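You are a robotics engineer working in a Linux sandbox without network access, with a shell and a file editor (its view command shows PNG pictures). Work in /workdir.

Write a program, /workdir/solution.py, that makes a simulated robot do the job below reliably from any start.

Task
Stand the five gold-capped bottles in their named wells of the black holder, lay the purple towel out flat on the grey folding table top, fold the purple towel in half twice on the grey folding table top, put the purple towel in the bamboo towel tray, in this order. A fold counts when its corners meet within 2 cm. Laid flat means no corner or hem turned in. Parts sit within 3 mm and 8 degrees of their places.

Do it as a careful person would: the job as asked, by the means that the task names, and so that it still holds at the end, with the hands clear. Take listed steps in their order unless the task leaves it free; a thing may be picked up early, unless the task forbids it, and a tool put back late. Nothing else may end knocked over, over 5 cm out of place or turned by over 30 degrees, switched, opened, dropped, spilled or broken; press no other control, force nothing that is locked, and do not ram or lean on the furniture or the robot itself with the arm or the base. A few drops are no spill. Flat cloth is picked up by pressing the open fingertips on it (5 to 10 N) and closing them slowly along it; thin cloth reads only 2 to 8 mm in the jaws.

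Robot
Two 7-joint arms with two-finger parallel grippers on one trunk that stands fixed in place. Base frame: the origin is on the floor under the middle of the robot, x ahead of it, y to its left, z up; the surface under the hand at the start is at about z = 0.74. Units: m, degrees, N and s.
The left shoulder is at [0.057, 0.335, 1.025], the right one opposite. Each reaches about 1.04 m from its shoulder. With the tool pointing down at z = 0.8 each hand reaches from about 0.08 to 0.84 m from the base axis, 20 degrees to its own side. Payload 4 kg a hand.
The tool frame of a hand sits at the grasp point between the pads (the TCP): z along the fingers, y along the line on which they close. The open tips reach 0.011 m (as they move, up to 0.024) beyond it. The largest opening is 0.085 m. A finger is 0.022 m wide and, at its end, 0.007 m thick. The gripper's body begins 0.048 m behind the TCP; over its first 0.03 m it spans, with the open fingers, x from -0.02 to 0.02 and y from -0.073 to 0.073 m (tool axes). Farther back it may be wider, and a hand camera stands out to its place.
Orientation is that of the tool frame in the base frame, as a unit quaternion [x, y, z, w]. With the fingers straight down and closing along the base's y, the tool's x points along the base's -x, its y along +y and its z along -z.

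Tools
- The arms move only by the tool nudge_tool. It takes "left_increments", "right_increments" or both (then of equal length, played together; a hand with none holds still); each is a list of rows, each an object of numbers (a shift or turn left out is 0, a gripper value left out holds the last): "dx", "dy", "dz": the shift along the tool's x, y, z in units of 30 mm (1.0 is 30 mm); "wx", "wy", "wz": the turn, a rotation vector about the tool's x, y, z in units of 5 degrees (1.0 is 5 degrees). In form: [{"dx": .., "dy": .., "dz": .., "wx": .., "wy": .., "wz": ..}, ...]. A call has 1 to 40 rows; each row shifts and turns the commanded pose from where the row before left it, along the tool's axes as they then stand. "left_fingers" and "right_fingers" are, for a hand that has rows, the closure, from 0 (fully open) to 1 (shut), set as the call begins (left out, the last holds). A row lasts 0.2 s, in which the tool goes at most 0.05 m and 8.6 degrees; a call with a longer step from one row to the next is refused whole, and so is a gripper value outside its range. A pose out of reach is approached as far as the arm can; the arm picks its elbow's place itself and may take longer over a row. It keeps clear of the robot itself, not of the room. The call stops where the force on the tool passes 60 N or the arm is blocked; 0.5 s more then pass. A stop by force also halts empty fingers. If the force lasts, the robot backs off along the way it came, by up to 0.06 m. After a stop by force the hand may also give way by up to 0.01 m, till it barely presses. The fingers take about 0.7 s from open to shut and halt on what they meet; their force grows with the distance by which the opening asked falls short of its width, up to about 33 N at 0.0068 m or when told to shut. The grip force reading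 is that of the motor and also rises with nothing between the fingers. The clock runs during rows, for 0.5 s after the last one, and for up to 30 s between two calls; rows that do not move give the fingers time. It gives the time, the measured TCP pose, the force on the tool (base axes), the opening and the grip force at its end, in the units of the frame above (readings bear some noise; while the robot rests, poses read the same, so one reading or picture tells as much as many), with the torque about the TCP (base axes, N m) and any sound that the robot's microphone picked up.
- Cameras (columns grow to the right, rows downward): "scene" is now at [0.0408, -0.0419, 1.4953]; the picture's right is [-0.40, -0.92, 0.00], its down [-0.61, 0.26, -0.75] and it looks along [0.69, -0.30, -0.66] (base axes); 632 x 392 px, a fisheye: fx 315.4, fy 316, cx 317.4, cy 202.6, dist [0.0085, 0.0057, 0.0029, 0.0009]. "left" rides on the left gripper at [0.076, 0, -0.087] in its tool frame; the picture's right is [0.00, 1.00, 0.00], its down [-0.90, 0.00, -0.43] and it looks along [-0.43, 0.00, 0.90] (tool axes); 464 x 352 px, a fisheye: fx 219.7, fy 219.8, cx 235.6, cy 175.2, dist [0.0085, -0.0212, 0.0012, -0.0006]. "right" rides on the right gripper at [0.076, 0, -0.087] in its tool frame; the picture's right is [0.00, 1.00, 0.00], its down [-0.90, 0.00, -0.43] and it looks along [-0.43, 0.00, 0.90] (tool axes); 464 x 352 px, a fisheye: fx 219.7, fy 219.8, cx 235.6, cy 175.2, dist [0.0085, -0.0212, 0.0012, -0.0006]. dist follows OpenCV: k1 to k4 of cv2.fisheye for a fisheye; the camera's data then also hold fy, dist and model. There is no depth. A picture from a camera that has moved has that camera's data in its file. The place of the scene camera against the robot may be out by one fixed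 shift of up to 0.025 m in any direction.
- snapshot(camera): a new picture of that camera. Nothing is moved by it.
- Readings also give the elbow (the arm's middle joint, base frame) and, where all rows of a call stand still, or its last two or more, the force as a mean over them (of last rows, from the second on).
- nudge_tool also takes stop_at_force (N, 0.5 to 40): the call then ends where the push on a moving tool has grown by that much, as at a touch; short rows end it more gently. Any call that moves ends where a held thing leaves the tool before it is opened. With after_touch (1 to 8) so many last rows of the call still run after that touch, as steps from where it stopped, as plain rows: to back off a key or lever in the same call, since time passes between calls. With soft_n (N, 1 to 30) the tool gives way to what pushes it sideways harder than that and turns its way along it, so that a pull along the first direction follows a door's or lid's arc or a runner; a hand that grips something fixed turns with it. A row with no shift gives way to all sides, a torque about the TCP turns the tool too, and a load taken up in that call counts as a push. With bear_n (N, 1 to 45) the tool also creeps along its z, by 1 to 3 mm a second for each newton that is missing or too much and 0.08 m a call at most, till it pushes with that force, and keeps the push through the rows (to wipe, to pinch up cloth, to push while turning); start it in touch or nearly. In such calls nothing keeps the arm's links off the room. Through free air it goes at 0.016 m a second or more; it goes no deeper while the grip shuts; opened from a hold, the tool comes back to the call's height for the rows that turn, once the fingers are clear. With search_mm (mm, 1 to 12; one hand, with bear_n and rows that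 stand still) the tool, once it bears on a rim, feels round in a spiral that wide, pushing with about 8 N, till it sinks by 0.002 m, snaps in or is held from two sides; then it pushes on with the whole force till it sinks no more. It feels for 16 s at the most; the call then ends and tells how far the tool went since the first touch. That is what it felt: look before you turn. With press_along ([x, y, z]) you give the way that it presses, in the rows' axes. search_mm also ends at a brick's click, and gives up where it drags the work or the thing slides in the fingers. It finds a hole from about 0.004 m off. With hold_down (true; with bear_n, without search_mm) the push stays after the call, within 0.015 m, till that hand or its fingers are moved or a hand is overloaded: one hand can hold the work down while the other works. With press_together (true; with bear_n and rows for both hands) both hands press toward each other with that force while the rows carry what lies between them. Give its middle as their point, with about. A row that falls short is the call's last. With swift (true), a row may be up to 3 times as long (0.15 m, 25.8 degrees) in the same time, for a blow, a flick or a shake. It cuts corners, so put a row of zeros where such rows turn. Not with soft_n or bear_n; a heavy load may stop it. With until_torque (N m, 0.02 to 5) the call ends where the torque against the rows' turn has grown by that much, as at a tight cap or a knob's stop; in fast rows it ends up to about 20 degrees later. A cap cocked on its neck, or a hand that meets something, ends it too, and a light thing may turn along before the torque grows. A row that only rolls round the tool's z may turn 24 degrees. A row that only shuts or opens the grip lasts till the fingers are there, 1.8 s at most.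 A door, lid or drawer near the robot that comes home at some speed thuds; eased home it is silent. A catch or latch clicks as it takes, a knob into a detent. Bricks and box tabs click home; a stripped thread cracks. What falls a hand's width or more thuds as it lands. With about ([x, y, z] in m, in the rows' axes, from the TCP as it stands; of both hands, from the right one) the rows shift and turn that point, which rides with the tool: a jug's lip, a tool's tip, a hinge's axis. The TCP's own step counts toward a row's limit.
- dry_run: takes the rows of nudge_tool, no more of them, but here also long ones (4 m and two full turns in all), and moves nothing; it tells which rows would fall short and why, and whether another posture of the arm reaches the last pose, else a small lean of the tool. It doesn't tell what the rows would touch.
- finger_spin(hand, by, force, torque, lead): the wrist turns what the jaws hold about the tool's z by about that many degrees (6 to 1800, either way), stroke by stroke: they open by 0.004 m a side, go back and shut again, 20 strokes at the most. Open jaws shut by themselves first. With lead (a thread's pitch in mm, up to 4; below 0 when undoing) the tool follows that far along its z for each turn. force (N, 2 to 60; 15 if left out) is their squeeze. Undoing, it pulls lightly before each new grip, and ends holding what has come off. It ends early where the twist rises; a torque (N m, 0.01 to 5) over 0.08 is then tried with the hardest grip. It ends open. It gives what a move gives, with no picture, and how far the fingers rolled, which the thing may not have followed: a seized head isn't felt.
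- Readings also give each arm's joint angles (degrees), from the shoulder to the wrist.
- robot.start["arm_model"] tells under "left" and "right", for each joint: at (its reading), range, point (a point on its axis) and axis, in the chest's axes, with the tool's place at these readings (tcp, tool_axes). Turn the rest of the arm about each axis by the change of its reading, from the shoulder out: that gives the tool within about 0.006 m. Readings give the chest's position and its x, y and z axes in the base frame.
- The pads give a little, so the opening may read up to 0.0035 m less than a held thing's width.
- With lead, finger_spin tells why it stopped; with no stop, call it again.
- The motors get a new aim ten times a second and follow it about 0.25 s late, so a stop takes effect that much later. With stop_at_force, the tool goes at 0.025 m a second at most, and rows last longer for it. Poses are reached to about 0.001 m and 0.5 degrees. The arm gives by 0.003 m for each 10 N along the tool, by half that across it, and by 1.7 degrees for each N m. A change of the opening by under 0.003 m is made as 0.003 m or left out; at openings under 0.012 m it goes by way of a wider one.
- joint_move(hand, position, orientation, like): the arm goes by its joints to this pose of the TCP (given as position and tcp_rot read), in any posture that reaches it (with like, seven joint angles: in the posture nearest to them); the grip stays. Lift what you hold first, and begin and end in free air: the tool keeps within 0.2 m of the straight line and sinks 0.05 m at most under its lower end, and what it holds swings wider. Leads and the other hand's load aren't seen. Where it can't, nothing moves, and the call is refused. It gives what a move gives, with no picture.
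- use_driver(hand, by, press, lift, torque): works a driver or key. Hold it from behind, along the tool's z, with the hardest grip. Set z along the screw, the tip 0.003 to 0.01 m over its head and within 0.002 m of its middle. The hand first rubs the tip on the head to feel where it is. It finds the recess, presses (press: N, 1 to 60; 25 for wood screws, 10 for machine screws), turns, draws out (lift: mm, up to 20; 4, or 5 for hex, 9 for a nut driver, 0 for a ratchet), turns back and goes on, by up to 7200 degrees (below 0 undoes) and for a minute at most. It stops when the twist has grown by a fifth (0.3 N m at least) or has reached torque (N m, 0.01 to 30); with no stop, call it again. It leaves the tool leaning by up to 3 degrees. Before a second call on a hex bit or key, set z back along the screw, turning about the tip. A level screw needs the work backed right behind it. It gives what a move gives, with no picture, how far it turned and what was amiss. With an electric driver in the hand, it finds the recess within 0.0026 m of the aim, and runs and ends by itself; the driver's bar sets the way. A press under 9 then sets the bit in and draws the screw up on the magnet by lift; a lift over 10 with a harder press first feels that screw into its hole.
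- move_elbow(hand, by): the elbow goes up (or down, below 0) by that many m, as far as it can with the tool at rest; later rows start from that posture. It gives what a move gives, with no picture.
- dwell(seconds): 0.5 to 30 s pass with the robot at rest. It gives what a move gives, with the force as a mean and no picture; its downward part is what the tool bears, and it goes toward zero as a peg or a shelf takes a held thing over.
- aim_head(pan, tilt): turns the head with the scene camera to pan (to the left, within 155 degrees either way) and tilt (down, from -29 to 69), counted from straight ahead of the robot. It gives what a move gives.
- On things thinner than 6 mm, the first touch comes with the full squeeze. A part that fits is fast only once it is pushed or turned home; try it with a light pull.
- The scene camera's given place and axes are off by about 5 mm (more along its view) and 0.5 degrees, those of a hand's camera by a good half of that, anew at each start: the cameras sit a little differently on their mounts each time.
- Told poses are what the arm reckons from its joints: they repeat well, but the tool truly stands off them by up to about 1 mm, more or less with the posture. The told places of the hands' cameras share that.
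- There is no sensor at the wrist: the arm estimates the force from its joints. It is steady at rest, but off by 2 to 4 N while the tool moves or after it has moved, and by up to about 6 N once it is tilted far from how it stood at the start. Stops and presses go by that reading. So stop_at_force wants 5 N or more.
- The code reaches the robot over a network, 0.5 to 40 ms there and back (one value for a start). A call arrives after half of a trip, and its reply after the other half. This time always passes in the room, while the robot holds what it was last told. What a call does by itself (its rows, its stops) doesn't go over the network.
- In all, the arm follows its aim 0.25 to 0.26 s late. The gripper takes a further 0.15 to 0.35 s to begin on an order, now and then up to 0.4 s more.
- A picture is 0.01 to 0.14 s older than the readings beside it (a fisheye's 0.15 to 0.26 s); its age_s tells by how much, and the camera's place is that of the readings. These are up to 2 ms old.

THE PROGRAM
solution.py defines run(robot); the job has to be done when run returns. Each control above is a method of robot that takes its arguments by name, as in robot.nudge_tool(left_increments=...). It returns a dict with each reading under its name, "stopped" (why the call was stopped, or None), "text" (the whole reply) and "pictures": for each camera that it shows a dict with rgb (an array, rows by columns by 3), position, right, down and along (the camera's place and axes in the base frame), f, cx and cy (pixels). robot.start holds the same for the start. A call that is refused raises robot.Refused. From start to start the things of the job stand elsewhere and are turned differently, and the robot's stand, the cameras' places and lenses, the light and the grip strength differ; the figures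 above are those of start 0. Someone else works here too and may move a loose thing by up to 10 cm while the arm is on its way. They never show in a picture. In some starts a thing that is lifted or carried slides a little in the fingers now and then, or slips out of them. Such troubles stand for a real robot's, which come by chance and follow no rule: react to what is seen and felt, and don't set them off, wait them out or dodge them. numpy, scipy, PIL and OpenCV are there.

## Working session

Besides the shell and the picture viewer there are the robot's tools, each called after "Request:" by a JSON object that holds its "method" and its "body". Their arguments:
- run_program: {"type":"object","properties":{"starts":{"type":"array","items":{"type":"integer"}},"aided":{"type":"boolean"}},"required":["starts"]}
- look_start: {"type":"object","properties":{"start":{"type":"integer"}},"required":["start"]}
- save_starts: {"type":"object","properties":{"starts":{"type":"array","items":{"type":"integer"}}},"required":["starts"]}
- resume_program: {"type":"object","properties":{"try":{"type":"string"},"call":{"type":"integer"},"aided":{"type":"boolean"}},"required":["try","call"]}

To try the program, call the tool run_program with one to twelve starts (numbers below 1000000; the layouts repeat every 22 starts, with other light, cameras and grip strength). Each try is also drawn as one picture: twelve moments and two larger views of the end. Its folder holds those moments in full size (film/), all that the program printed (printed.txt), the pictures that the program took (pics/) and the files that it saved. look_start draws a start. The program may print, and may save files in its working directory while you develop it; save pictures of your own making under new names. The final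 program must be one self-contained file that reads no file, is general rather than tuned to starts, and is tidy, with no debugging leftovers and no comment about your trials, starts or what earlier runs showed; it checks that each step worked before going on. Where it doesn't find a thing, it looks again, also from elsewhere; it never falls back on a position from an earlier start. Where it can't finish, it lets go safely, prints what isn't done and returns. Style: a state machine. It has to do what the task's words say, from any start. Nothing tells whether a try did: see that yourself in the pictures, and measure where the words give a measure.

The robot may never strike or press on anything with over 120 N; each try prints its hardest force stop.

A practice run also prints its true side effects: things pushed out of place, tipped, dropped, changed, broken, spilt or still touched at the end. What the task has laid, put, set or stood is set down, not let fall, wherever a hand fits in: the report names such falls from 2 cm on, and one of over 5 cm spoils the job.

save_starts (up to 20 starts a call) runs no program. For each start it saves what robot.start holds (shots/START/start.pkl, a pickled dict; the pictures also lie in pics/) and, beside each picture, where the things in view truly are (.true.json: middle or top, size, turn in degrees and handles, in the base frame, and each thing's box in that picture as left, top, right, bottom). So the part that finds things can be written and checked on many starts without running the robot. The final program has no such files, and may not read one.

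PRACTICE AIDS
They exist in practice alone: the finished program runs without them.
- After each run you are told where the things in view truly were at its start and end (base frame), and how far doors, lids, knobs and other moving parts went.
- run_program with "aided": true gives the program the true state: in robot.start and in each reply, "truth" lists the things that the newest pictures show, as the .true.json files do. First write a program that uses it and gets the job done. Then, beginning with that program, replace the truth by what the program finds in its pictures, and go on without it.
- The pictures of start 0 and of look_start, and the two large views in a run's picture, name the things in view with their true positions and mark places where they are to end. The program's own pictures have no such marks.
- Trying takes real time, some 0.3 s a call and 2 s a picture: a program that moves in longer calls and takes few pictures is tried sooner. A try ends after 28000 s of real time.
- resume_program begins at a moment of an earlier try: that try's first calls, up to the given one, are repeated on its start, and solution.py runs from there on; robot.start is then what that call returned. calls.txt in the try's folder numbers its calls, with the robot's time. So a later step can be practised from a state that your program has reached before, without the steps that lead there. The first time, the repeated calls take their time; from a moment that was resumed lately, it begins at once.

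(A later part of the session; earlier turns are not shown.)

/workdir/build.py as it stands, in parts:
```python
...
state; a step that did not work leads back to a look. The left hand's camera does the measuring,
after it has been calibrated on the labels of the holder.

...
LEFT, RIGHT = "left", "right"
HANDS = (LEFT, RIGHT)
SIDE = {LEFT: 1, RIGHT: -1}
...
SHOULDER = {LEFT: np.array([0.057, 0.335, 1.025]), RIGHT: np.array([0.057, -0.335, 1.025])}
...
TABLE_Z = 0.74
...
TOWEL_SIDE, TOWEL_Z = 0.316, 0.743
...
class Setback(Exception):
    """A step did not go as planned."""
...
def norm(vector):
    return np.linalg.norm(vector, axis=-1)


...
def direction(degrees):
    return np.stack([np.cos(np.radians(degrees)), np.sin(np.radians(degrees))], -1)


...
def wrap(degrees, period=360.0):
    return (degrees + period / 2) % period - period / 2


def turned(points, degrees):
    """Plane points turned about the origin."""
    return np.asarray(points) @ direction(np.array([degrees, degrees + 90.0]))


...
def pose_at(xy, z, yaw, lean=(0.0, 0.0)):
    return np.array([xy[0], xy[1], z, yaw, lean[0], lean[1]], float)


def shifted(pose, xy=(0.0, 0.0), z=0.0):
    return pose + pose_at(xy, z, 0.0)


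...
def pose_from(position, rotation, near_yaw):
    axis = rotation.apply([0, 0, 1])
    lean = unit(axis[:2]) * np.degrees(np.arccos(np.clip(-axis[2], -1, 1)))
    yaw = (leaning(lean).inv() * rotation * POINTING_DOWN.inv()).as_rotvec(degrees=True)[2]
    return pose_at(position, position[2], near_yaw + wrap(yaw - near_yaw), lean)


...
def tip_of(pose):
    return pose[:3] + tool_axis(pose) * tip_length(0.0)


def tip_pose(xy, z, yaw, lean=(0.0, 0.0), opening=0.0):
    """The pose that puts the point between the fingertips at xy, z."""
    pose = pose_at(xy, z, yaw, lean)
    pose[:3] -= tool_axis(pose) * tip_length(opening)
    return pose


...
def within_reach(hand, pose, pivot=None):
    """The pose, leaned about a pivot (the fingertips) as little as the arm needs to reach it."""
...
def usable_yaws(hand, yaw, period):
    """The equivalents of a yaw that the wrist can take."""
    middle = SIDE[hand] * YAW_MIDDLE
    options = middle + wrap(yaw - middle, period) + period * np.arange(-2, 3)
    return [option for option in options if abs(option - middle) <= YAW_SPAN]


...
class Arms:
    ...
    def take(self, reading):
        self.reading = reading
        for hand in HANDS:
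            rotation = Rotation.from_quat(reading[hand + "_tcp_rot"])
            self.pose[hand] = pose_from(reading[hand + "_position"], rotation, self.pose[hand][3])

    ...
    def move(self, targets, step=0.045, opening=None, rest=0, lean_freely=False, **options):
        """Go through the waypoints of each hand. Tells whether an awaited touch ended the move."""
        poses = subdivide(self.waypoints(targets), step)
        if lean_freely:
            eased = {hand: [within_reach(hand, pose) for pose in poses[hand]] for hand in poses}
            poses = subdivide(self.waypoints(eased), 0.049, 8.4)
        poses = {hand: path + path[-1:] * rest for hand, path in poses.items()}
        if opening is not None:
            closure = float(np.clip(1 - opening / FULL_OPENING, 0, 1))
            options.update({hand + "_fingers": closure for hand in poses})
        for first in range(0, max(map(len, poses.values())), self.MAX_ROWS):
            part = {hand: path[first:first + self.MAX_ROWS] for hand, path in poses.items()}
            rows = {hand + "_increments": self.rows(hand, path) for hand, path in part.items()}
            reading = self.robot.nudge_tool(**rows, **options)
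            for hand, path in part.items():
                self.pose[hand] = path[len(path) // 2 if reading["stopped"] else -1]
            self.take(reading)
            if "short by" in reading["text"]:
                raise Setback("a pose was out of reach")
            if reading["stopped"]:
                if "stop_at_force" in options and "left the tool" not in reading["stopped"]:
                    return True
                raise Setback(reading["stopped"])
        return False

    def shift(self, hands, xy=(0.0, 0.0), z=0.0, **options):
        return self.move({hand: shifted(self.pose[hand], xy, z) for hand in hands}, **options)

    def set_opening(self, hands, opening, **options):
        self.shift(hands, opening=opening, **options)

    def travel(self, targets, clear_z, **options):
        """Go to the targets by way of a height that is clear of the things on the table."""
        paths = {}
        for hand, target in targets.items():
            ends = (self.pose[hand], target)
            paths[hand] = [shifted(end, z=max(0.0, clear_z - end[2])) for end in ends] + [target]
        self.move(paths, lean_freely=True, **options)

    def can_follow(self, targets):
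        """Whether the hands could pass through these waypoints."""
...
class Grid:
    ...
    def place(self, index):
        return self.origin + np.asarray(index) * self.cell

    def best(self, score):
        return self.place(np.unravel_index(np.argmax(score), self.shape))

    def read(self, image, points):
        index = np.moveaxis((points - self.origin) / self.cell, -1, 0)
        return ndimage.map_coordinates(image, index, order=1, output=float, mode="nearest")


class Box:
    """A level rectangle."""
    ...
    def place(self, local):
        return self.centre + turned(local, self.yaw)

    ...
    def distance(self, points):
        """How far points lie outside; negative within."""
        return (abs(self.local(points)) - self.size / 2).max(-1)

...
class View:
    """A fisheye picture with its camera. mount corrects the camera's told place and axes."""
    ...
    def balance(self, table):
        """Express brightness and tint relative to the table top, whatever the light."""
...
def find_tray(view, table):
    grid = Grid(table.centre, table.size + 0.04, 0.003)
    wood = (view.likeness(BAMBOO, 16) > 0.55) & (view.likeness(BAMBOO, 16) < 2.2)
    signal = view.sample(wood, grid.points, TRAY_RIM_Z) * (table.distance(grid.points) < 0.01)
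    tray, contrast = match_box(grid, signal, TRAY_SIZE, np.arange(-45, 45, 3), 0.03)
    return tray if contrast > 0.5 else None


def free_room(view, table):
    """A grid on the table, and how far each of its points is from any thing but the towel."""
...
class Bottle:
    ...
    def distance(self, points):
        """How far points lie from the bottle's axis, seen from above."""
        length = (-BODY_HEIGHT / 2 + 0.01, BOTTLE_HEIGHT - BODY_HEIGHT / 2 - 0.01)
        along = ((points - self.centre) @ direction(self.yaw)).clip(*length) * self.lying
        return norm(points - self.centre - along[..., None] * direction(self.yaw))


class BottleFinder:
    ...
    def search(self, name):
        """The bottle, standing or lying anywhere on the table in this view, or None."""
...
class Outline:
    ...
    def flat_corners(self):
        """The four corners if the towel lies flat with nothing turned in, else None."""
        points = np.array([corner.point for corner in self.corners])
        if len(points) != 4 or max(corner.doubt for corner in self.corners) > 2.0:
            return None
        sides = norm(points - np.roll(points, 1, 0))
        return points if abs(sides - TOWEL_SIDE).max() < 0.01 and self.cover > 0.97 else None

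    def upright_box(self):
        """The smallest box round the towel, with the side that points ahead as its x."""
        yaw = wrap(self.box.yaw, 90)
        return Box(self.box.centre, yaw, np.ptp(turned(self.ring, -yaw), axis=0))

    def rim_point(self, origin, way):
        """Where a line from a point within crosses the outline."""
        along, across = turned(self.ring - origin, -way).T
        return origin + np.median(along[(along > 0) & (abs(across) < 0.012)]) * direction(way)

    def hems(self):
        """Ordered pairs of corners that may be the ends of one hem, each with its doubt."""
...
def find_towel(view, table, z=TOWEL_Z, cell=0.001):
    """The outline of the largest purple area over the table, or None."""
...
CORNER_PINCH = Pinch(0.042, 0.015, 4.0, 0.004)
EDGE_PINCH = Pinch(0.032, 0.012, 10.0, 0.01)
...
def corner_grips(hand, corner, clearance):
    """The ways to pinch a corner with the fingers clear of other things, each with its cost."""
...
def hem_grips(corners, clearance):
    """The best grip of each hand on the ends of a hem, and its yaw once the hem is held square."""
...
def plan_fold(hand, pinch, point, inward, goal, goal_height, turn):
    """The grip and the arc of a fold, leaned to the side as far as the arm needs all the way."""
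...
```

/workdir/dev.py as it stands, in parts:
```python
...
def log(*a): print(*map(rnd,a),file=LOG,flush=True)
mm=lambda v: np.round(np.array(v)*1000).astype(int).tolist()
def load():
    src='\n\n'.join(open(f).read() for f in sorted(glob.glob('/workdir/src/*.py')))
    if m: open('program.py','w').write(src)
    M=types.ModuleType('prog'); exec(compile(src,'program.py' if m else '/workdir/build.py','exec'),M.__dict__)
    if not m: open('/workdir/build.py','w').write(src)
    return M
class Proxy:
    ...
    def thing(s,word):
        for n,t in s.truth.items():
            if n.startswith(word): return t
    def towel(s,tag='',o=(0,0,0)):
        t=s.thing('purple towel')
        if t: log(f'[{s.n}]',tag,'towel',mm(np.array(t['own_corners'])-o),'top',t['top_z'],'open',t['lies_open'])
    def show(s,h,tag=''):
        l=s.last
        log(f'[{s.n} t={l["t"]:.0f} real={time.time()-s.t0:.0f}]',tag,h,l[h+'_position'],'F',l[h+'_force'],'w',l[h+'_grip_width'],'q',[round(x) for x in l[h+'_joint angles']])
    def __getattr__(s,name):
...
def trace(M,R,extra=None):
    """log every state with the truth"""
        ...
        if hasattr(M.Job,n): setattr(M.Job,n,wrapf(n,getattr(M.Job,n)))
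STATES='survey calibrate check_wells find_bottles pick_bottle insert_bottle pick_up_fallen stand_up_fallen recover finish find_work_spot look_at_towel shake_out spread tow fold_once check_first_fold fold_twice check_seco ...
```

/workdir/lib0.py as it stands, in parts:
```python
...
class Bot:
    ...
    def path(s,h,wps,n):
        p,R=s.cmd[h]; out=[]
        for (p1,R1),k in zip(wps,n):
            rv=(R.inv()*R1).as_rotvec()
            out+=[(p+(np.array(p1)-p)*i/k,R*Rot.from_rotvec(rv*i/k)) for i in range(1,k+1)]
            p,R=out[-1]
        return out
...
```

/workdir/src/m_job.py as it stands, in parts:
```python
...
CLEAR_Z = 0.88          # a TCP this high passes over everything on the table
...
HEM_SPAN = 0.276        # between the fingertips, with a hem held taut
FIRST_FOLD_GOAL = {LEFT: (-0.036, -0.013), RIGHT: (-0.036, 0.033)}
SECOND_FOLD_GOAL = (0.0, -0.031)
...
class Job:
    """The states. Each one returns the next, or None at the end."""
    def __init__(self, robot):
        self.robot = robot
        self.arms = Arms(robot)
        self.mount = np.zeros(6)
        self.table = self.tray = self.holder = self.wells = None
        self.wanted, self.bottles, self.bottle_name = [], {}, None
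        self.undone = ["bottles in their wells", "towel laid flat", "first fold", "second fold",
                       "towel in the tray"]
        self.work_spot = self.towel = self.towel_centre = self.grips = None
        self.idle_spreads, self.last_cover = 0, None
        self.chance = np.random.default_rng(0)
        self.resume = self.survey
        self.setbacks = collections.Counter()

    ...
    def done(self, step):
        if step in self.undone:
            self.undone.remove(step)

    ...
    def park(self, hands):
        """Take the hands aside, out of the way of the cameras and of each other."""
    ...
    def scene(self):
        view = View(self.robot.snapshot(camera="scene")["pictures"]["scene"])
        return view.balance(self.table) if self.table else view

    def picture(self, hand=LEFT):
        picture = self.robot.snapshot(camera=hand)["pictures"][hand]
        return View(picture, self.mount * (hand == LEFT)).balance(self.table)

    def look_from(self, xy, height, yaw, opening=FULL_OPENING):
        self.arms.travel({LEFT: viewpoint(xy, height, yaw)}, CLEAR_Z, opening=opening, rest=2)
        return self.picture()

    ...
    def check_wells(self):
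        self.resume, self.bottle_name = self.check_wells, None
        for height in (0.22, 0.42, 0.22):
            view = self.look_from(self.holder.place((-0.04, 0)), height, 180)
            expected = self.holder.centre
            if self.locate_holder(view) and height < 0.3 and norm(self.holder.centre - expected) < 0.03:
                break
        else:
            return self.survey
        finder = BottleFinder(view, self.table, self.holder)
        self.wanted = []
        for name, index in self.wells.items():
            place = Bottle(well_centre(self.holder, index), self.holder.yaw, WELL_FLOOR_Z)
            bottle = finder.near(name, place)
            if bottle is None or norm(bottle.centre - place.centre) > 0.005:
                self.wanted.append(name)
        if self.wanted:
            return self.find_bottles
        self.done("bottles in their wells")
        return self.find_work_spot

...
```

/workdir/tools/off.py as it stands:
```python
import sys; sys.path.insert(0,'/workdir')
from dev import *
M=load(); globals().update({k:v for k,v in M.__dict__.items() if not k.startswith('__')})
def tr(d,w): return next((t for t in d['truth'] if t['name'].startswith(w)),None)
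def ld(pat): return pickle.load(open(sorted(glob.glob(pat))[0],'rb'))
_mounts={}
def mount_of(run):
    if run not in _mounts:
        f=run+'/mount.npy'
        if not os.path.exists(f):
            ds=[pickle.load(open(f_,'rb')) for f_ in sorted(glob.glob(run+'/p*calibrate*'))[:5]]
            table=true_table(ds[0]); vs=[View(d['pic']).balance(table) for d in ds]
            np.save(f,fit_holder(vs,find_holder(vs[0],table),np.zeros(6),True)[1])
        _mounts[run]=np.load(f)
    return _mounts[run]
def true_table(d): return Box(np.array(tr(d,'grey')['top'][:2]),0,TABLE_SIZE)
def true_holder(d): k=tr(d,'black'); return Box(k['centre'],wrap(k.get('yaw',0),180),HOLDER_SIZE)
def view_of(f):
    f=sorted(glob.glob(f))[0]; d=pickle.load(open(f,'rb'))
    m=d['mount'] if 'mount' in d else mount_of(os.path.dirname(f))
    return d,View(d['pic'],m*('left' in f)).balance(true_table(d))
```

```bash
cd /workdir; cat > src/n_towel.py <<'E'
    # --- Handling cloth ----------------------------------------------------------------------

    def holds_cloth(self, hand):
        return 0.0012 < self.arms.opening(hand) < 0.024

    def pinch(self, grips):
        """Press the open fingertips on the cloth, close them along it and lift it a little."""
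        arms = self.arms
        opening = max(grip.pinch.opening for grip in grips.values())
        arms.travel({hand: shifted(grip.pose, z=0.05) for hand, grip in grips.items()}, CLEAR_Z,
                    opening=opening)
        arms.move({hand: shifted(grip.pose, z=0.008) for hand, grip in grips.items()}, step=0.012)
        arms.shift(grips, rest=4, bear_n=7)
        strokes = int(np.ceil(opening / 0.026))
        for left in reversed(range(strokes)):
            arms.move({hand: shifted(arms.pose[hand], grip.travel / strokes)
                       for hand, grip in grips.items()}, step=0.005, bear_n=7)
            arms.set_opening(grips, opening * left / strokes, rest=1 if left else 3, bear_n=7)
        arms.shift(grips, z=0.012, step=0.006, rest=1)
        if not all(map(self.holds_cloth, grips)):
            raise Setback("the fingers caught no cloth")

    def release(self, hands, opening=0.04):
        self.arms.set_opening(hands, opening)
        self.arms.shift(hands, z=0.08, step=0.02, lean_freely=True)

    def lower_cloth(self, hands):
        """Bring what the hands still hold down on the work spot, and let go of it."""
        paths = {}
        for hand in hands:
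            pose = self.arms.pose[hand]
            over = pose_at(self.work_spot + (0.0, SIDE[hand] * 0.12 * (len(hands) - 1)), pose[2], pose[3])
            paths[hand] = [over, shifted(over, z=TABLE_Z + 0.055 - over[2])]
        if max(self.arms.pose[hand][2] for hand in hands) > TABLE_Z + 0.07:
            self.arms.move(paths, step=0.03, lean_freely=True)
        self.release(hands)

    def measure_towel(self, height=0.48, z=TOWEL_Z):
        """Look down on the towel, and again from elsewhere till all of it shows."""
        self.park([RIGHT])
        spots = [self.towel_centre, self.work_spot, self.tray.centre, self.table.place((0.0, -0.3))]
        self.towel = None
        for attempt in range(5):
            self.view = self.look_from(spots[0], height + 0.02 * attempt, 180)
            self.towel = find_towel(self.view, self.table, z)
            if self.towel is None:
                spots.append(spots.pop(0))
            elif self.towel.whole and norm(self.towel.box.centre - spots[0]) < height / 6:
                break
            else:
                spots[0] = self.towel.box.centre
        if self.towel is None:
            raise Setback("the towel is not to be seen")
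        self.towel_centre = self.towel.box.centre

    def clearance(self, points):
        """How far points on the table are from its edge and from any thing but the towel."""
        grid, room = self.room
        return np.min([grid.read(room, points), self.tray.distance(points),
                       self.holder.distance(points) - 0.04, 0.015 - self.table.distance(points)], 0)

    # --- Laying the towel flat ---------------------------------------------------------------

    def find_work_spot(self):
        """Choose the free place for the flat towel that the hands reach best."""
        self.resume = self.find_work_spot
        self.park(HANDS)
        view = self.scene()
        self.tray = find_tray(view, self.table) or self.tray
        towel = find_towel(view, self.table, cell=0.003)
        grid, room = free_room(view, self.table)
        score = 3 * room.clip(0, 0.22) + 0.5 * room.clip(0, 0.27) - 0.1 * abs(grid.points[..., 0] - 0.53)
        score -= 5 * (self.table.distance(grid.points) + 0.205).clip(0)
        for hand in HANDS:
            near, far = (norm(grid.points + np.array([way, SIDE[hand]]) * TOWEL_SIDE / 2
                              - SHOULDER[hand][:2]) for way in (-1, 1))
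            score -= (far - 0.77).clip(0) + 3 * (0.31 - near).clip(0)
        self.work_spot = grid.best(score)
        self.work_room = grid.read(room, self.work_spot[None])[0]
        self.towel_centre = towel.box.centre if towel else self.work_spot
        return self.look_at_towel

    def look_at_towel(self):
        self.resume = self.look_at_towel
        self.measure_towel()
        self.room = free_room(self.view, self.table)
        tray = find_tray(self.view, self.table) or self.tray
        moved, self.tray = norm(tray.centre - self.tray.centre) > 0.035, tray
        if moved:
            return self.find_work_spot
        corners = self.towel.flat_corners()
        if corners is not None:
            self.done("towel laid flat")
            self.plan = self.plan_first_fold(corners)
            if self.plan:
                return self.fold_once
        idle = self.last_cover is not None and self.towel.cover < min(self.last_cover + 0.04, 0.93)
        self.idle_spreads = self.idle_spreads + 1 if idle else 0
        self.plan = self.plan_spread() if self.idle_spreads < 2 and self.towel.cover > 0.35 else None
        self.last_cover = self.towel.cover if self.plan else None
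        return self.spread if self.plan else self.shake_out

    def plan_spread(self):
        """The grips on the likeliest hem that both hands can take at once, or None."""
        options = []
        for left, right, doubt in self.towel.hems():
            cost, grips = hem_grips({LEFT: left, RIGHT: right}, self.clearance)
            just_laid = self.last_cover and max(left.point[0], right.point[0]) < self.work_spot[0] - 0.1
            if doubt < 11 and grips:
                options.append((doubt + cost + self.chance.random() + 4 * bool(just_laid), grips))
        for _, grips in sorted(options, key=lambda option: option[0]):
            paths = {hand: [within_reach(hand, shifted(grip.pose, z=0.15)), grip.pose]
                     for hand, (grip, _) in grips.items()}
            if self.arms.can_follow(paths):
                return grips
        return None

    def shake_out(self):
        """Hang the towel from one corner and draw it out along the table."""
        end = self.work_spot + (0.0, min(0.17, self.work_room - 0.1))
        start = end - (0.0, 0.44)
        options = []
        for hand, corner in itertools.product(HANDS, self.towel.corners):
            hanging = within_reach(hand, pose_at(start, TABLE_Z + 0.48, 0.0))
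            for cost, grip in corner_grips(hand, corner, self.clearance):
                yaws = usable_yaws(hand, grip.yaw - 90 - grip.inward, 360)
                cost += corner.doubt + (norm(hanging[4:]) / 30) ** 2 + self.chance.random() + 2 * (not yaws)
                options.append((cost, hand, grip, yaws[0] if yaws else grip.yaw))
        if not options:
            raise Setback("no corner of the towel is within reach")
        _, hand, grip, yaw = min(options, key=lambda option: option[0])
        self.park(set(HANDS) - {hand})
        self.pinch({hand: grip})
        self.arms.move({hand: [pose_at(grip.held, TABLE_Z + 0.3, grip.yaw),
                               pose_at((grip.held + start) / 2, TABLE_Z + 0.49, (grip.yaw + yaw) / 2),
                               pose_at(start, TABLE_Z + 0.49, yaw)]},
                       step=0.03, lean_freely=True, rest=5)
        self.arms.move({hand: [pose_at(start + (0.0, 0.05), TABLE_Z + 0.43, yaw),
                               pose_at(end, TABLE_Z + 0.04, yaw)]}, step=0.02, lean_freely=True)
        self.release([hand])
        self.towel_centre = (start + end) / 2
        return self.look_at_towel

    def spread(self):
        """Hang the towel from both ends of a hem and lay it down, drawing it toward the robot."""
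        arms = self.arms

        def held(ahead, height, apart):
            return {hand: pose_at(self.work_spot + (ahead, SIDE[hand] * apart / 2), TABLE_Z + height, yaw)
                    for hand, (_, yaw) in self.plan.items()}

        def through(*stations):
            return {hand: [station[hand] for station in stations] for hand in HANDS}

        def apart():
            return norm(tip_of(arms.pose[LEFT]) - tip_of(arms.pose[RIGHT]))

        self.pinch({hand: grip for hand, (grip, _) in self.plan.items()})
        slack = min(apart() - 0.015, HEM_SPAN - 0.015)
        lifted = {hand: shifted(arms.pose[hand], z=0.12) for hand in HANDS}
        arms.move(through(lifted, held(0.17, 0.37, slack)), step=0.03, lean_freely=True)
        arms.move(held(0.17, 0.37, HEM_SPAN), step=0.003, lean_freely=True, stop_at_force=7)
        span = min(apart(), HEM_SPAN)
        arms.move(held(0.17, 0.37, span), lean_freely=True, rest=3)
        arms.move(through(held(0.15, 0.31, span), held(-0.08, 0.05, span), held(-0.128, 0.032, span)),
                  step=0.02, lean_freely=True)
        self.release(HANDS)
        self.towel_centre = self.work_spot
        return self.look_at_towel

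    # --- Folding -----------------------------------------------------------------------------

    def plan_first_fold(self, corners):
        """The grips and arcs that take the near corners to the far ones, or None if there are none."""
        ahead = wrap(self.towel.box.yaw, 90)
        local = Box(corners.mean(0), ahead, 0).local(corners)
        plan = {}
        for hand in HANDS:
            side = SIDE[hand]
            near, far = (corners[np.argmax(local @ (way, side))] for way in (-1, 1))
            goal = far + turned(FIRST_FOLD_GOAL[hand], ahead)
            plan[hand] = plan_fold(hand, CORNER_PINCH, near, ahead - side * 45, goal, 0.02, side * 90)
        fits = abs(ahead) < 15 and all(plan.values()) and self.clearance(corners).min() > 0.03
        return plan if fits else None

    def fold_once(self):
        ahead = wrap(self.towel.box.yaw, 90)
        self.last_cover = None
        self.pinch({hand: grip for hand, (grip, _) in self.plan.items()})
        self.arms.move({hand: arc for hand, (_, arc) in self.plan.items()}, step=0.02, rest=2)
        self.arms.set_opening(HANDS, 0.04)
        self.arms.move({hand: shifted(self.arms.pose[hand], turned((0.03, SIDE[hand] * 0.015), ahead), 0.04)
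                        for hand in HANDS}, step=0.015, lean_freely=True)
        self.towel_centre = self.towel_centre + TOWEL_SIDE / 4 * direction(ahead)
        return self.check_first_fold

    def check_first_fold(self):
        self.measure_towel(0.36, TOWEL_Z + 0.005)
        box = self.towel.upright_box()
        if not (0.14 < box.size[0] < 0.185 and 0.3 < box.size[1] < 0.345):
            return self.look_at_towel
        self.done("first fold")
        return self.fold_twice

    def fold_twice(self):
        box = self.towel.upright_box()
        right, left = (self.towel.rim_point(box.centre, box.yaw + turn) for turn in (-90, 90))
        goal = left + turned(SECOND_FOLD_GOAL, box.yaw)
        plan = plan_fold(RIGHT, EDGE_PINCH, right, box.yaw + 90, goal, 0.035, 0)
        if not plan:
            raise Setback("the folded towel is out of reach")
        self.park([LEFT])
        self.pinch({RIGHT: plan[0]})
        self.arms.move({RIGHT: plan[1]}, step=0.02, rest=2)
        self.arms.set_opening([RIGHT], 0.025)
        self.arms.shift([RIGHT], 0.05 * direction(box.yaw + 90), 0.015, step=0.008, lean_freely=True)
        self.towel_centre = box.place((0.0, TOWEL_SIDE / 4))
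        return self.check_second_fold

    def check_second_fold(self):
        self.measure_towel(0.3, TOWEL_Z + 0.01)
        if not (0.14 < self.towel.box.size.min() and self.towel.box.size.max() < 0.2):
            return self.look_at_towel
        self.done("second fold")
        return self.stow

    # --- Into the tray -----------------------------------------------------------------------

    def stow(self):
        return None
E
sed -i 's/self.work_spot = self.towel = self.towel_centre = self.grips = None/self.work_spot = self.work_room = self.room = None\n        self.view = self.towel = self.towel_centre = self.plan = None/' src/m_job.py
cat > exp.py <<'E'
"""dev-only: shared set-up of the towel experiments"""
import sys
sys.path.insert(0,'/workdir')
from dev import *
M=load()
def setup(robot,bottles=False):
    R=Proxy(robot)
    if not bottles: M.Job.check_wells=lambda self: self.find_work_spot
    O=lambda: np.array([*R.J.work_spot,0.74])
    def extra(J,n):
        if n=='find_work_spot': log('   spot',J.work_spot,J.work_room,'table',J.table.centre)
        if n in('look_at_towel','check_first_fold','check_second_fold','check_tray') and J.towel:
            R.towel('   ',O()); b=J.towel.upright_box()
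            log('    seen cover',round(J.towel.cover,3),'box',mm(b.centre-J.work_spot),mm(b.size),round(b.yaw,1),'corners',[(mm(c.point-J.work_spot),round(float(c.doubt),1)) for c in J.towel.corners])
    def hook(k,r):
        if R.tag in('shake_out','spread','fold_once','fold_twice','stow','unfold'):
            hs=[h for h in M.HANDS if h+'_increments' in k]; t=R.thing('purple')
            tips={h:M.pose_from(r[h+'_position'],M.Rotation.from_quat(r[h+'_tcp_rot']),0) for h in hs}
            log(f'      [{R.n}]',*[f"{h[0]} {mm(M.tip_of(p)-O())} y{p[3]:.0f} l{np.round(p[4:]).astype(int).tolist()} w{r[h+'_grip_width']*1000:.1f} F{np.round(r[h+'_force']).astype(int).tolist()}".replace(', ',',') for h,p in tips.items()],str(mm(np.array(t['own_corners'])-O())).replace(', ',',') if t else '')
    R.hook=hook
    return R,extra
E
cat > solution.py <<'E'
import sys
sys.path.insert(0,'/workdir')
from exp import *
M.MAX_VISITS=8
def stow(self):
    b=self.towel.upright_box(); c=b.place(b.size/2-.02); A=self.arms
    self.look_from(c,0.16,180); self.look_from(c,0.16,90)
    for yaw,lean in ((270,(0,-30)),(225,(-5,-28))):
        p=M.tip_pose(c+0.06*M.direction(yaw-180),M.TABLE_Z+0.05,yaw,lean)
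        A.travel({M.LEFT:M.within_reach(M.LEFT,p)},M.CLEAR_Z,rest=2); self.picture()
    return None
M.Job.stow=stow
def run(robot):
    R,extra=setup(robot)
    trace(M,R,extra); M.run(R)
E
python - <<'E'
import sys; sys.path.insert(0,'/workdir/tools')
from off import *
import types
for f in sorted(glob.glob('/workdir/runs/026*/p*find_work*')):
    d=pickle.load(open(f,'rb')); table=true_table(d)
    J=Job.__new__(Job); J.table=table; J.park=lambda h:None; J.scene=lambda: View(d['pic']).balance(table); J.tray=None
    J.find_work_spot(); print(f[-36:-28],table.centre,np.round(J.work_spot,3),np.round(J.work_spot-table.centre,3),round(J.work_room,3))
E
```

```text
art220/p [ 0.62 -0.27] [ 0.528 -0.267] [-0.093  0.003] 0.22
art221/p [ 0.52 -0.22] [ 0.518 -0.277] [-0.002 -0.057] 0.27
art222/p [ 0.57 -0.17] [ 0.528 -0.247] [-0.042 -0.077] 0.27
art224/p [ 0.62 -0.32] [ 0.528 -0.332] [-0.093 -0.013] 0.22
art226/p [ 0.62 -0.17] [ 0.528 -0.233] [-0.093 -0.063] 0.27
art228/p [ 0.57 -0.27] [ 0.482 -0.332] [-0.088 -0.062] 0.27
art230/p [ 0.62 -0.12] [ 0.528 -0.182] [-0.093 -0.062] 0.27
art231/p [ 0.67 -0.07] [ 0.578 -0.142] [-0.093 -0.072] 0.27
art233/p [ 0.67 -0.17] [ 0.578 -0.213] [-0.093 -0.043] 0.255
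art235/p [ 0.57 -0.27] [ 0.492 -0.318] [-0.078 -0.047] 0.27
art239/p [ 0.62 -0.22] [ 0.528 -0.267] [-0.093 -0.047] 0.265
art241/p [ 0.52 -0.42] [ 0.428 -0.427] [-0.093 -0.007] 0.22
```

```bash
cd /workdir; python - <<'E'
p='/workdir/src/n_towel.py'; s=open(p).read()
s=s.replace("score = 3 * room.clip(0, 0.22) + 0.5 * room.clip(0, 0.27) - 0.1 * abs(grid.points[..., 0] - 0.53)","score = 3 * room.clip(0, 0.21) + room.clip(0, 0.26) - 0.1 * abs(grid.points[..., 0] - 0.53)")
s=s.replace("score -= (far - 0.77).clip(0) + 3 * (0.31 - near).clip(0)","score -= 0.5 * (far - 0.77).clip(0) + 2 * (far - 0.82).clip(0) + 3 * (0.31 - near).clip(0)")
open(p,'w').write(s)
E
cat > tools/lg.py <<'E'
"""lg.py run [regex of states]: compact log of all starts of a run"""
import sys,glob,re
pat=sys.argv[2] if len(sys.argv)>2 else None
for d in sorted(glob.glob(f'/workdir/runs/{sys.argv[1]}*')):
    print('==',d.split('/')[-1]); st=''; line=''
    for l in open(d+'/log.txt'):
        l=l.rstrip().replace(', ',',')
        m=re.match(r'\[(\d+) t=(\d+) real=(\d+)\] > (\w+)',l)
        if m: st=m.group(4); last=m
        if pat:
            if re.search(pat,st): print(re.sub(' +',' ',l)[:230])
        elif m:
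            if st not in('look_at_towel','survey','calibrate','check_wells'): line+=f' {st}@{m.group(1)}'
        elif 'seen cover' in l: line+=' c'+l.split()[2]
        elif 'PRINT' in l or 'DRY' in l or 'REFUSED' in l or 'Error' in l: line+=' <'+l[:90]+'>'
    if not pat: print(line,f't={last.group(2)} real={last.group(3)}')
E
```

```text
(no output)
```

Request:
{"method": "run_program", "body": {"starts": [220,221,222,224,228,231,239,241], "aided": true}}

```text
start 220: the program ran to its end; ended at 344 s after 148 calls; force stops 0; side effects: none; picture: runs/027_start220/film.png
truly, at the start (base frame, m): green cuticle gel bottle middle [0.389, 0.255, 0.777], turned 135.0 degrees; blue primer bottle middle [0.462, 0.245, 0.777], turned -123.0 degrees; pink base coat bottle middle [0.586, 0.257, 0.777], turned -14.0 degrees; red color coat bottle middle [0.543, 0.318, 0.777], turned -161.0 degrees; white top coat bottle middle [0.536, 0.249, 0.777], turned 65.0 degrees; purple towel middle [0.775, -0.05, 0.759], its own corners [[0.893, 0.004, 0.744], [0.793, -0.062, 0.743], [0.802, -0.173, 0.743], [0.641, -0.014, 0.743]], 31% lying open; grey folding table top top [0.62, -0.27, 0.74], turned -90.0 degrees; towel tray top [0.48, 0.07, 0.745], turned -90.0 degrees; bamboo towel tray middle [0.48, 0.07, 0.751], turned -90.0 degrees; black bottle holder middle [0.67, 0.202, 0.751], turned -90.0 degrees
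truly, at the end (base frame, m): green cuticle gel bottle middle [0.389, 0.255, 0.777], turned 135.0 degrees; blue primer bottle middle [0.462, 0.245, 0.777], turned -123.0 degrees; pink base coat bottle middle [0.586, 0.257, 0.777], turned -14.0 degrees; red color coat bottle middle [0.543, 0.318, 0.777], turned -161.0 degrees; white top coat bottle middle [0.536, 0.249, 0.777], turned 65.0 degrees; purple towel middle [0.601, -0.199, 0.753], its own corners [[0.674, -0.117, 0.753], [0.667, -0.12, 0.768], [0.675, -0.131, 0.743], [0.661, -0.122, 0.748]], 26% lying open; grey folding table top top [0.62, -0.27, 0.74], turned -90.0 degrees; towel tray top [0.48, 0.07, 0.745], turned -90.0 degrees; folded yellow t-shirt middle [0.48, -0.744, 0.771], turned -89.0 degrees; folded yellow t-shirt middle [0.49, -0.74, 0.75], turned -91.0 degrees; bamboo towel tray middle [0.48, 0.07, 0.751], turned -90.0 degrees; black bottle holder middle [0.67, 0.202, 0.751], turned -90.0 degrees
Not done: bottles in their wells; towel in the tray

start 221: the program ran to its end; ended at 367 s after 147 calls; force stops 0; side effects: none; picture: runs/027_start221/film.png
truly, at the start (base frame, m): green cuticle gel bottle middle [0.287, 0.285, 0.777], turned -86.0 degrees; blue primer bottle middle [0.49, 0.339, 0.777], turned -85.0 degrees; pink base coat bottle middle [0.445, 0.285, 0.777], turned -168.0 degrees; red color coat bottle middle [0.286, 0.363, 0.777], turned -22.0 degrees; white top coat bottle middle [0.358, 0.314, 0.777], turned -100.0 degrees; purple towel middle [0.679, -0.047, 0.761], its own corners [[0.786, 0.021, 0.748], [0.692, -0.059, 0.742], [0.728, -0.168, 0.748], [0.552, -0.026, 0.743]], 28% lying open; grey folding table top top [0.52,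 -0.22, 0.74], turned -90.0 degrees; towel tray top [0.38, 0.12, 0.745], turned -90.0 degrees; black bottle holder middle [0.57, 0.252, 0.751], turned -90.0 degrees; bamboo towel tray middle [0.38, 0.12, 0.751], turned -90.0 degrees
truly, at the end (base frame, m): green cuticle gel bottle middle [0.287, 0.285, 0.777], turned -86.0 degrees; blue primer bottle middle [0.49, 0.339, 0.777], turned -85.0 degrees; pink base coat bottle middle [0.445, 0.285, 0.777], turned -168.0 degrees; red color coat bottle middle [0.286, 0.363, 0.777], turned -22.0 degrees; white top coat bottle middle [0.358, 0.314, 0.777], turned -100.0 degrees; purple towel middle [0.593, -0.165, 0.752], its own corners [[0.661, -0.091, 0.748], [0.658, -0.076, 0.745], [0.656, -0.086, 0.763], [0.665, -0.099, 0.746]], 27% lying open; grey folding table top top [0.52, -0.22, 0.74], turned -90.0 degrees; towel tray top [0.38, 0.12, 0.745], turned -90.0 degrees; folded yellow t-shirt middle [0.38, -0.695, 0.771], turned -89.0 degrees; folded yellow t-shirt middle [0.39, -0.69, 0.75], turned -91.0 degrees; black bottle holder middle [0.57, 0.252, 0.751], turned -90.0 degrees; bamboo towel tray middle [0.38, 0.12, 0.751], turned -90.0 degrees; small yellow t-shirt middle [0.642, -0.662, 0.77], its own corners (two of the hem, then the upper outer ends) [[0.607, -0.678, 0.748], [0.635, -0.68, 0.741], [0.699, -0.747, 0.741], [0.614, -0.562, 0.741]], the middle of its top edge [0.684, -0.636, 0.741], 21% lying open
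Not done: bottles in their wells; towel in the tray

start 222: the program ran to its end; ended at 274 s after 112 calls; force stops 0; side effects: none; picture: runs/027_start222/film.png
truly, at the start (base frame, m): green cuticle gel bottle middle [0.444, 0.417, 0.777], turned 50.0 degrees; blue primer bottle middle [0.428, 0.356, 0.777], turned 104.0 degrees; pink base coat bottle middle [0.358, 0.328, 0.777], turned -95.0 degrees; red color coat bottle middle [0.375, 0.407, 0.777], turned -25.0 degrees; white top coat bottle middle [0.307, 0.425, 0.777], turned 13.0 degrees; purple towel middle [0.7, -0.017, 0.759], its own corners [[0.806, 0.061, 0.746], [0.721, -0.025, 0.742], [0.761, -0.131, 0.748], [0.558, -0.013, 0.743]], 31% lying open; grey folding table top top [0.57, -0.17, 0.74], turned -90.0 degrees; towel tray top [0.43, 0.17, 0.745], turned -90.0 degrees; bamboo towel tray middle [0.43, 0.17, 0.751], turned -90.0 degrees; black bottle holder middle [0.62, 0.302, 0.751], turned -90.0 degrees
truly, at the end (base frame, m): green cuticle gel bottle middle [0.444, 0.417, 0.777], turned 50.0 degrees; blue primer bottle middle [0.428, 0.356, 0.777], turned 104.0 degrees; pink base coat bottle middle [0.358, 0.328, 0.777], turned -95.0 degrees; red color coat bottle middle [0.375, 0.407, 0.777], turned -25.0 degrees; white top coat bottle middle [0.307, 0.425, 0.777], turned 13.0 degrees; purple towel middle [0.608, -0.16, 0.753], its own corners [[0.685, -0.096, 0.743], [0.67, -0.081, 0.76], [0.675, -0.071, 0.749], [0.68, -0.091, 0.752]], 27% lying open; grey folding table top top [0.57, -0.17, 0.74], turned -90.0 degrees; towel tray top [0.43, 0.17, 0.745], turned -90.0 degrees; folded yellow t-shirt middle [0.43, -0.645, 0.771], turned -89.0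 degrees; folded yellow t-shirt middle [0.44, -0.64, 0.75], turned -91.0 degrees; bamboo towel tray middle [0.43, 0.17, 0.751], turned -90.0 degrees; black bottle holder middle [0.62, 0.302, 0.751], turned -90.0 degrees; small yellow t-shirt middle [0.692, -0.612, 0.77], its own corners (two of the hem, then the upper outer ends) [[0.657, -0.628, 0.748], [0.685, -0.63, 0.741], [0.749, -0.697, 0.741], [0.663, -0.512, 0.741]], the middle of its top edge [0.734, -0.586, 0.741], 21% lying open
Not done: bottles in their wells; towel in the tray

start 224: the program ran to its end; ended at 438 s after 172 calls; force stops 0; side effects: none; picture: runs/027_start224/film.png
truly, at the start (base frame, m): green cuticle gel bottle middle [0.469, 0.18, 0.777], turned 165.0 degrees; blue primer bottle middle [0.385, 0.221, 0.777], turned -1.0 degrees; pink base coat bottle middle [0.506, 0.267, 0.777], turned -178.0 degrees; red color coat bottle middle [0.566, 0.267, 0.777], turned 49.0 degrees; white top coat bottle middle [0.551, 0.196, 0.777], turned -145.0 degrees; purple towel middle [0.76, -0.097, 0.76], its own corners [[0.876, -0.038, 0.745], [0.775, -0.109, 0.743], [0.799, -0.173, 0.766], [0.63, -0.083, 0.743]], 29% lying open; grey folding table top top [0.62, -0.32, 0.74], turned -90.0 degrees; towel tray top [0.48, 0.02, 0.745], turned -90.0 degrees; bamboo towel tray middle [0.48, 0.02, 0.751], turned -90.0 degrees; black bottle holder middle [0.67, 0.152, 0.751], turned -90.0 degrees
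truly, at the end (base frame, m): green cuticle gel bottle middle [0.469, 0.18, 0.777], turned 165.0 degrees; blue primer bottle middle [0.385, 0.221, 0.777], turned -1.0 degrees; pink base coat bottle middle [0.506, 0.267, 0.777], turned -178.0 degrees; red color coat bottle middle [0.566, 0.267, 0.777], turned 49.0 degrees; white top coat bottle middle [0.551, 0.196, 0.777], turned -145.0 degrees; purple towel middle [0.487, -0.311, 0.745], its own corners [[0.393, -0.507, 0.756], [0.676, -0.397, 0.748], [0.558, -0.107, 0.743], [0.481, -0.239, 0.754]], 82% lying open; grey folding table top top [0.62, -0.32, 0.74], turned -90.0 degrees; towel tray top [0.48, 0.02, 0.745], turned -90.0 degrees; folded yellow t-shirt middle [0.48, -0.795, 0.771], turned -89.0 degrees; folded yellow t-shirt middle [0.49, -0.791, 0.75], turned -91.0 degrees; bamboo towel tray middle [0.48, 0.02, 0.751], turned -90.0 degrees; black bottle holder middle [0.67, 0.152, 0.751], turned -90.0 degrees
shake_out: a pose was out of reach
shake_out: a pose was out of reach
shake_out: a pose was out of reach
shake_out: a pose was out of reach
shake_out: a pose was out of reach
shake_out: a pose was out of reach
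Not done: bottles in their wells; towel laid flat; first fold; second fold; towel in the tray

start 228: the program ran to its end; ended at 418 s after 168 calls; force stops 0; side effects: none; picture: runs/027_start228/film.png
truly, at the start (base frame, m): green cuticle gel bottle middle [0.461, 0.298, 0.777], turned -49.0 degrees; blue primer bottle middle [0.373, 0.231, 0.777], turned -39.0 degrees; pink base coat bottle middle [0.546, 0.307, 0.777], turned -18.0 degrees; red color coat bottle middle [0.452, 0.234, 0.777], turned -117.0 degrees; white top coat bottle middle [0.319, 0.306, 0.777], turned -133.0 degrees; purple towel middle [0.707, -0.044, 0.759], its own corners [[0.806, 0.033, 0.744], [0.726, -0.051, 0.743], [0.777, -0.14, 0.743], [0.556, -0.037, 0.743]], 32% lying open; grey folding table top top [0.57, -0.27, 0.74], turned -90.0 degrees; towel tray top [0.43, 0.07, 0.745], turned -90.0 degrees; black bottle holder middle [0.62, 0.202, 0.751], turned -90.0 degrees; bamboo towel tray middle [0.43, 0.07, 0.751], turned -90.0 degrees
truly, at the end (base frame, m): green cuticle gel bottle middle [0.461, 0.298, 0.777], turned -49.0 degrees; blue primer bottle middle [0.373, 0.231, 0.777], turned -39.0 degrees; pink base coat bottle middle [0.546, 0.307, 0.777], turned -18.0 degrees; red color coat bottle middle [0.452, 0.234, 0.777], turned -117.0 degrees; white top coat bottle middle [0.319, 0.306, 0.777], turned -133.0 degrees; purple towel middle [0.581, -0.244, 0.752], its own corners [[0.651, -0.181, 0.748], [0.657, -0.153, 0.75], [0.652, -0.165, 0.756], [0.652, -0.184, 0.743]], 29% lying open; grey folding table top top [0.57, -0.27, 0.74], turned -90.0 degrees; towel tray top [0.43, 0.07, 0.745], turned -90.0 degrees; folded yellow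 t-shirt middle [0.43, -0.745, 0.771], turned -89.0 degrees; folded yellow t-shirt middle [0.44, -0.74, 0.75], turned -91.0 degrees; bamboo towel tray middle [0.43, 0.07, 0.751], turned -90.0 degrees; black bottle holder middle [0.62, 0.202, 0.751], turned -90.0 degrees; small yellow t-shirt middle [0.692, -0.712, 0.77], its own corners (two of the hem, then the upper outer ends) [[0.657, -0.728, 0.748], [0.685, -0.73, 0.741], [0.749, -0.797, 0.741], [0.664, -0.612, 0.741]], the middle of its top edge [0.734, -0.686, 0.741], 21% lying open
shake_out: a pose was out of reach
Not done: bottles in their wells; towel in the tray

start 231: the program ran to its end; ended at 445 s after 173 calls; force stops 0; side effects: none; picture: runs/027_start231/film.png
truly, at the start (base frame, m): green cuticle gel bottle middle [0.638, 0.438, 0.777], turned -35.0 degrees; blue primer bottle middle [0.577, 0.437, 0.777], turned -30.0 degrees; pink base coat bottle middle [0.527, 0.513, 0.777], turned 73.0 degrees; red color coat bottle middle [0.619, 0.492, 0.777], turned -13.0 degrees; white top coat bottle middle [0.42, 0.476, 0.777], turned 69.0 degrees; purple towel middle [0.813, 0.123, 0.761], its own corners [[0.918, 0.199, 0.746], [0.829, 0.113, 0.742], [0.855, 0.014, 0.743], [0.689, 0.131, 0.743]], 28% lying open; grey folding table top top [0.67, -0.07, 0.74], turned -90.0 degrees; towel tray top [0.53, 0.27, 0.745], turned -90.0 degrees; bamboo towel tray middle [0.53, 0.27, 0.751], turned -90.0 degrees; black bottle holder middle [0.72, 0.402, 0.751], turned -90.0 degrees
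truly, at the end (base frame, m): green cuticle gel bottle middle [0.638, 0.438, 0.777], turned -35.0 degrees; blue primer bottle middle [0.577, 0.437, 0.777], turned -30.0 degrees; pink base coat bottle middle [0.527, 0.513, 0.777], turned 73.0 degrees; red color coat bottle middle [0.619, 0.492, 0.777], turned -13.0 degrees; white top coat bottle middle [0.42, 0.476, 0.777], turned 69.0 degrees; purple towel middle [0.537, -0.181, 0.746], its own corners [[0.434, -0.01, 0.764], [0.718, -0.097, 0.748], [0.595, -0.386, 0.743], [0.541, -0.278, 0.756]], 75% lying open; grey folding table top top [0.67, -0.07, 0.74], turned -90.0 degrees; towel tray top [0.53, 0.27, 0.745], turned -90.0 degrees; folded yellow t-shirt middle [0.53, -0.545, 0.771], turned -89.0 degrees; folded yellow t-shirt middle [0.54, -0.541, 0.75], turned -91.0 degrees; bamboo towel tray middle [0.53, 0.27, 0.751], turned -90.0 degrees
Not done: bottles in their wells; second fold; towel in the tray

start 239: the program ran to its end; ended at 236 s after 93 calls; force stops 0; side effects: none; picture: runs/027_start239/film.png
truly, at the start (base frame, m): green cuticle gel bottle middle [0.419, 0.366, 0.777], turned 121.0 degrees; blue primer bottle middle [0.471, 0.305, 0.777], turned -43.0 degrees; pink base coat bottle middle [0.405, 0.296, 0.777], turned -22.0 degrees; red color coat bottle middle [0.481, 0.392, 0.777], turned 167.0 degrees; white top coat bottle middle [0.588, 0.349, 0.777], turned -57.0 degrees; purple towel middle [0.772, -0.085, 0.759], its own corners [[0.877, -0.017, 0.745], [0.791, -0.094, 0.742], [0.837, -0.181, 0.743], [0.63, -0.08, 0.743]], 30% lying open; grey folding table top top [0.62, -0.22, 0.74], turned -90.0 degrees; towel tray top [0.48, 0.12,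 0.745], turned -90.0 degrees; bamboo towel tray middle [0.48, 0.12, 0.751], turned -90.0 degrees; black bottle holder middle [0.67, 0.252, 0.751], turned -90.0 degrees
truly, at the end (base frame, m): green cuticle gel bottle middle [0.419, 0.366, 0.777], turned 121.0 degrees; blue primer bottle middle [0.471, 0.305, 0.777], turned -43.0 degrees; pink base coat bottle middle [0.405, 0.296, 0.777], turned -22.0 degrees; red color coat bottle middle [0.481, 0.392, 0.777], turned 167.0 degrees; white top coat bottle middle [0.588, 0.349, 0.777], turned -57.0 degrees; purple towel middle [0.611, -0.172, 0.753], its own corners [[0.688, -0.108, 0.743], [0.605, -0.188, 0.764], [0.681, -0.078, 0.747], [0.684, -0.099, 0.753]], 28% lying open; grey folding table top top [0.62, -0.22, 0.74], turned -90.0 degrees; towel tray top [0.48, 0.12, 0.745], turned -90.0 degrees; folded yellow t-shirt middle [0.48, -0.695, 0.771], turned -89.0 degrees; folded yellow t-shirt middle [0.49, -0.691, 0.75], turned -91.0 degrees; bamboo towel tray middle [0.48, 0.12, 0.751], turned -90.0 degrees; black bottle holder middle [0.67, 0.252, 0.751], turned -90.0 degrees
Not done: bottles in their wells; towel in the tray

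start 241: the program ran to its end; ended at 412 s after 162 calls; force stops 0; side effects: none; picture: runs/027_start241/film.png
truly, at the start (base frame, m): green cuticle gel bottle middle [0.364, 0.113, 0.777], turned 176.0 degrees; blue primer bottle middle [0.269, 0.123, 0.777], turned 159.0 degrees; pink base coat bottle middle [0.475, 0.141, 0.777], turned 0.0 degrees; red color coat bottle middle [0.438, 0.08, 0.777], turned 81.0 degrees; white top coat bottle middle [0.31, 0.18, 0.777], turned 18.0 degrees; purple towel middle [0.669, -0.219, 0.762], its own corners [[0.775, -0.146, 0.748], [0.682, -0.232, 0.743], [0.718, -0.319, 0.743], [0.538, -0.184, 0.743]], 29% lying open; grey folding table top top [0.52, -0.42, 0.74], turned -90.0 degrees; towel tray top [0.38, -0.08, 0.745], turned -90.0 degrees; black bottle holder middle [0.57, 0.052, 0.751], turned -90.0 degrees; bamboo towel tray middle [0.38, -0.08, 0.751], turned -90.0 degrees
truly, at the end (base frame, m): green cuticle gel bottle middle [0.364, 0.113, 0.777], turned 176.0 degrees; blue primer bottle middle [0.269, 0.123, 0.777], turned 159.0 degrees; pink base coat bottle middle [0.475, 0.141, 0.777], turned 0.0 degrees; red color coat bottle middle [0.438, 0.08, 0.777], turned 81.0 degrees; white top coat bottle middle [0.31, 0.18, 0.777], turned 18.0 degrees; purple towel middle [0.428, -0.46, 0.743], its own corners [[0.581, -0.623, 0.743], [0.271, -0.606, 0.757], [0.279, -0.308, 0.765], [0.588, -0.306, 0.743]], 100% lying open; grey folding table top top [0.52, -0.42, 0.74], turned -90.0 degrees; towel tray top [0.38, -0.08, 0.745], turned -90.0 degrees; folded yellow t-shirt middle [0.38, -0.895, 0.771], turned -89.0 degrees; folded yellow t-shirt middle [0.39, -0.89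, 0.75], turned -91.0 degrees; black bottle holder middle [0.57, 0.052, 0.751], turned -90.0 degrees; bamboo towel tray middle [0.38, -0.08, 0.751], turned -90.0 degrees; small yellow t-shirt middle [0.642, -0.862, 0.77], its own corners (two of the hem, then the upper outer ends) [[0.607, -0.878, 0.748], [0.635, -0.88, 0.741], [0.699, -0.947, 0.741], [0.614, -0.762, 0.741]], the middle of its top edge [0.684, -0.836, 0.741], 21% lying open
Not done: bottles in their wells; towel laid flat; first fold; second fold; towel in the tray
```

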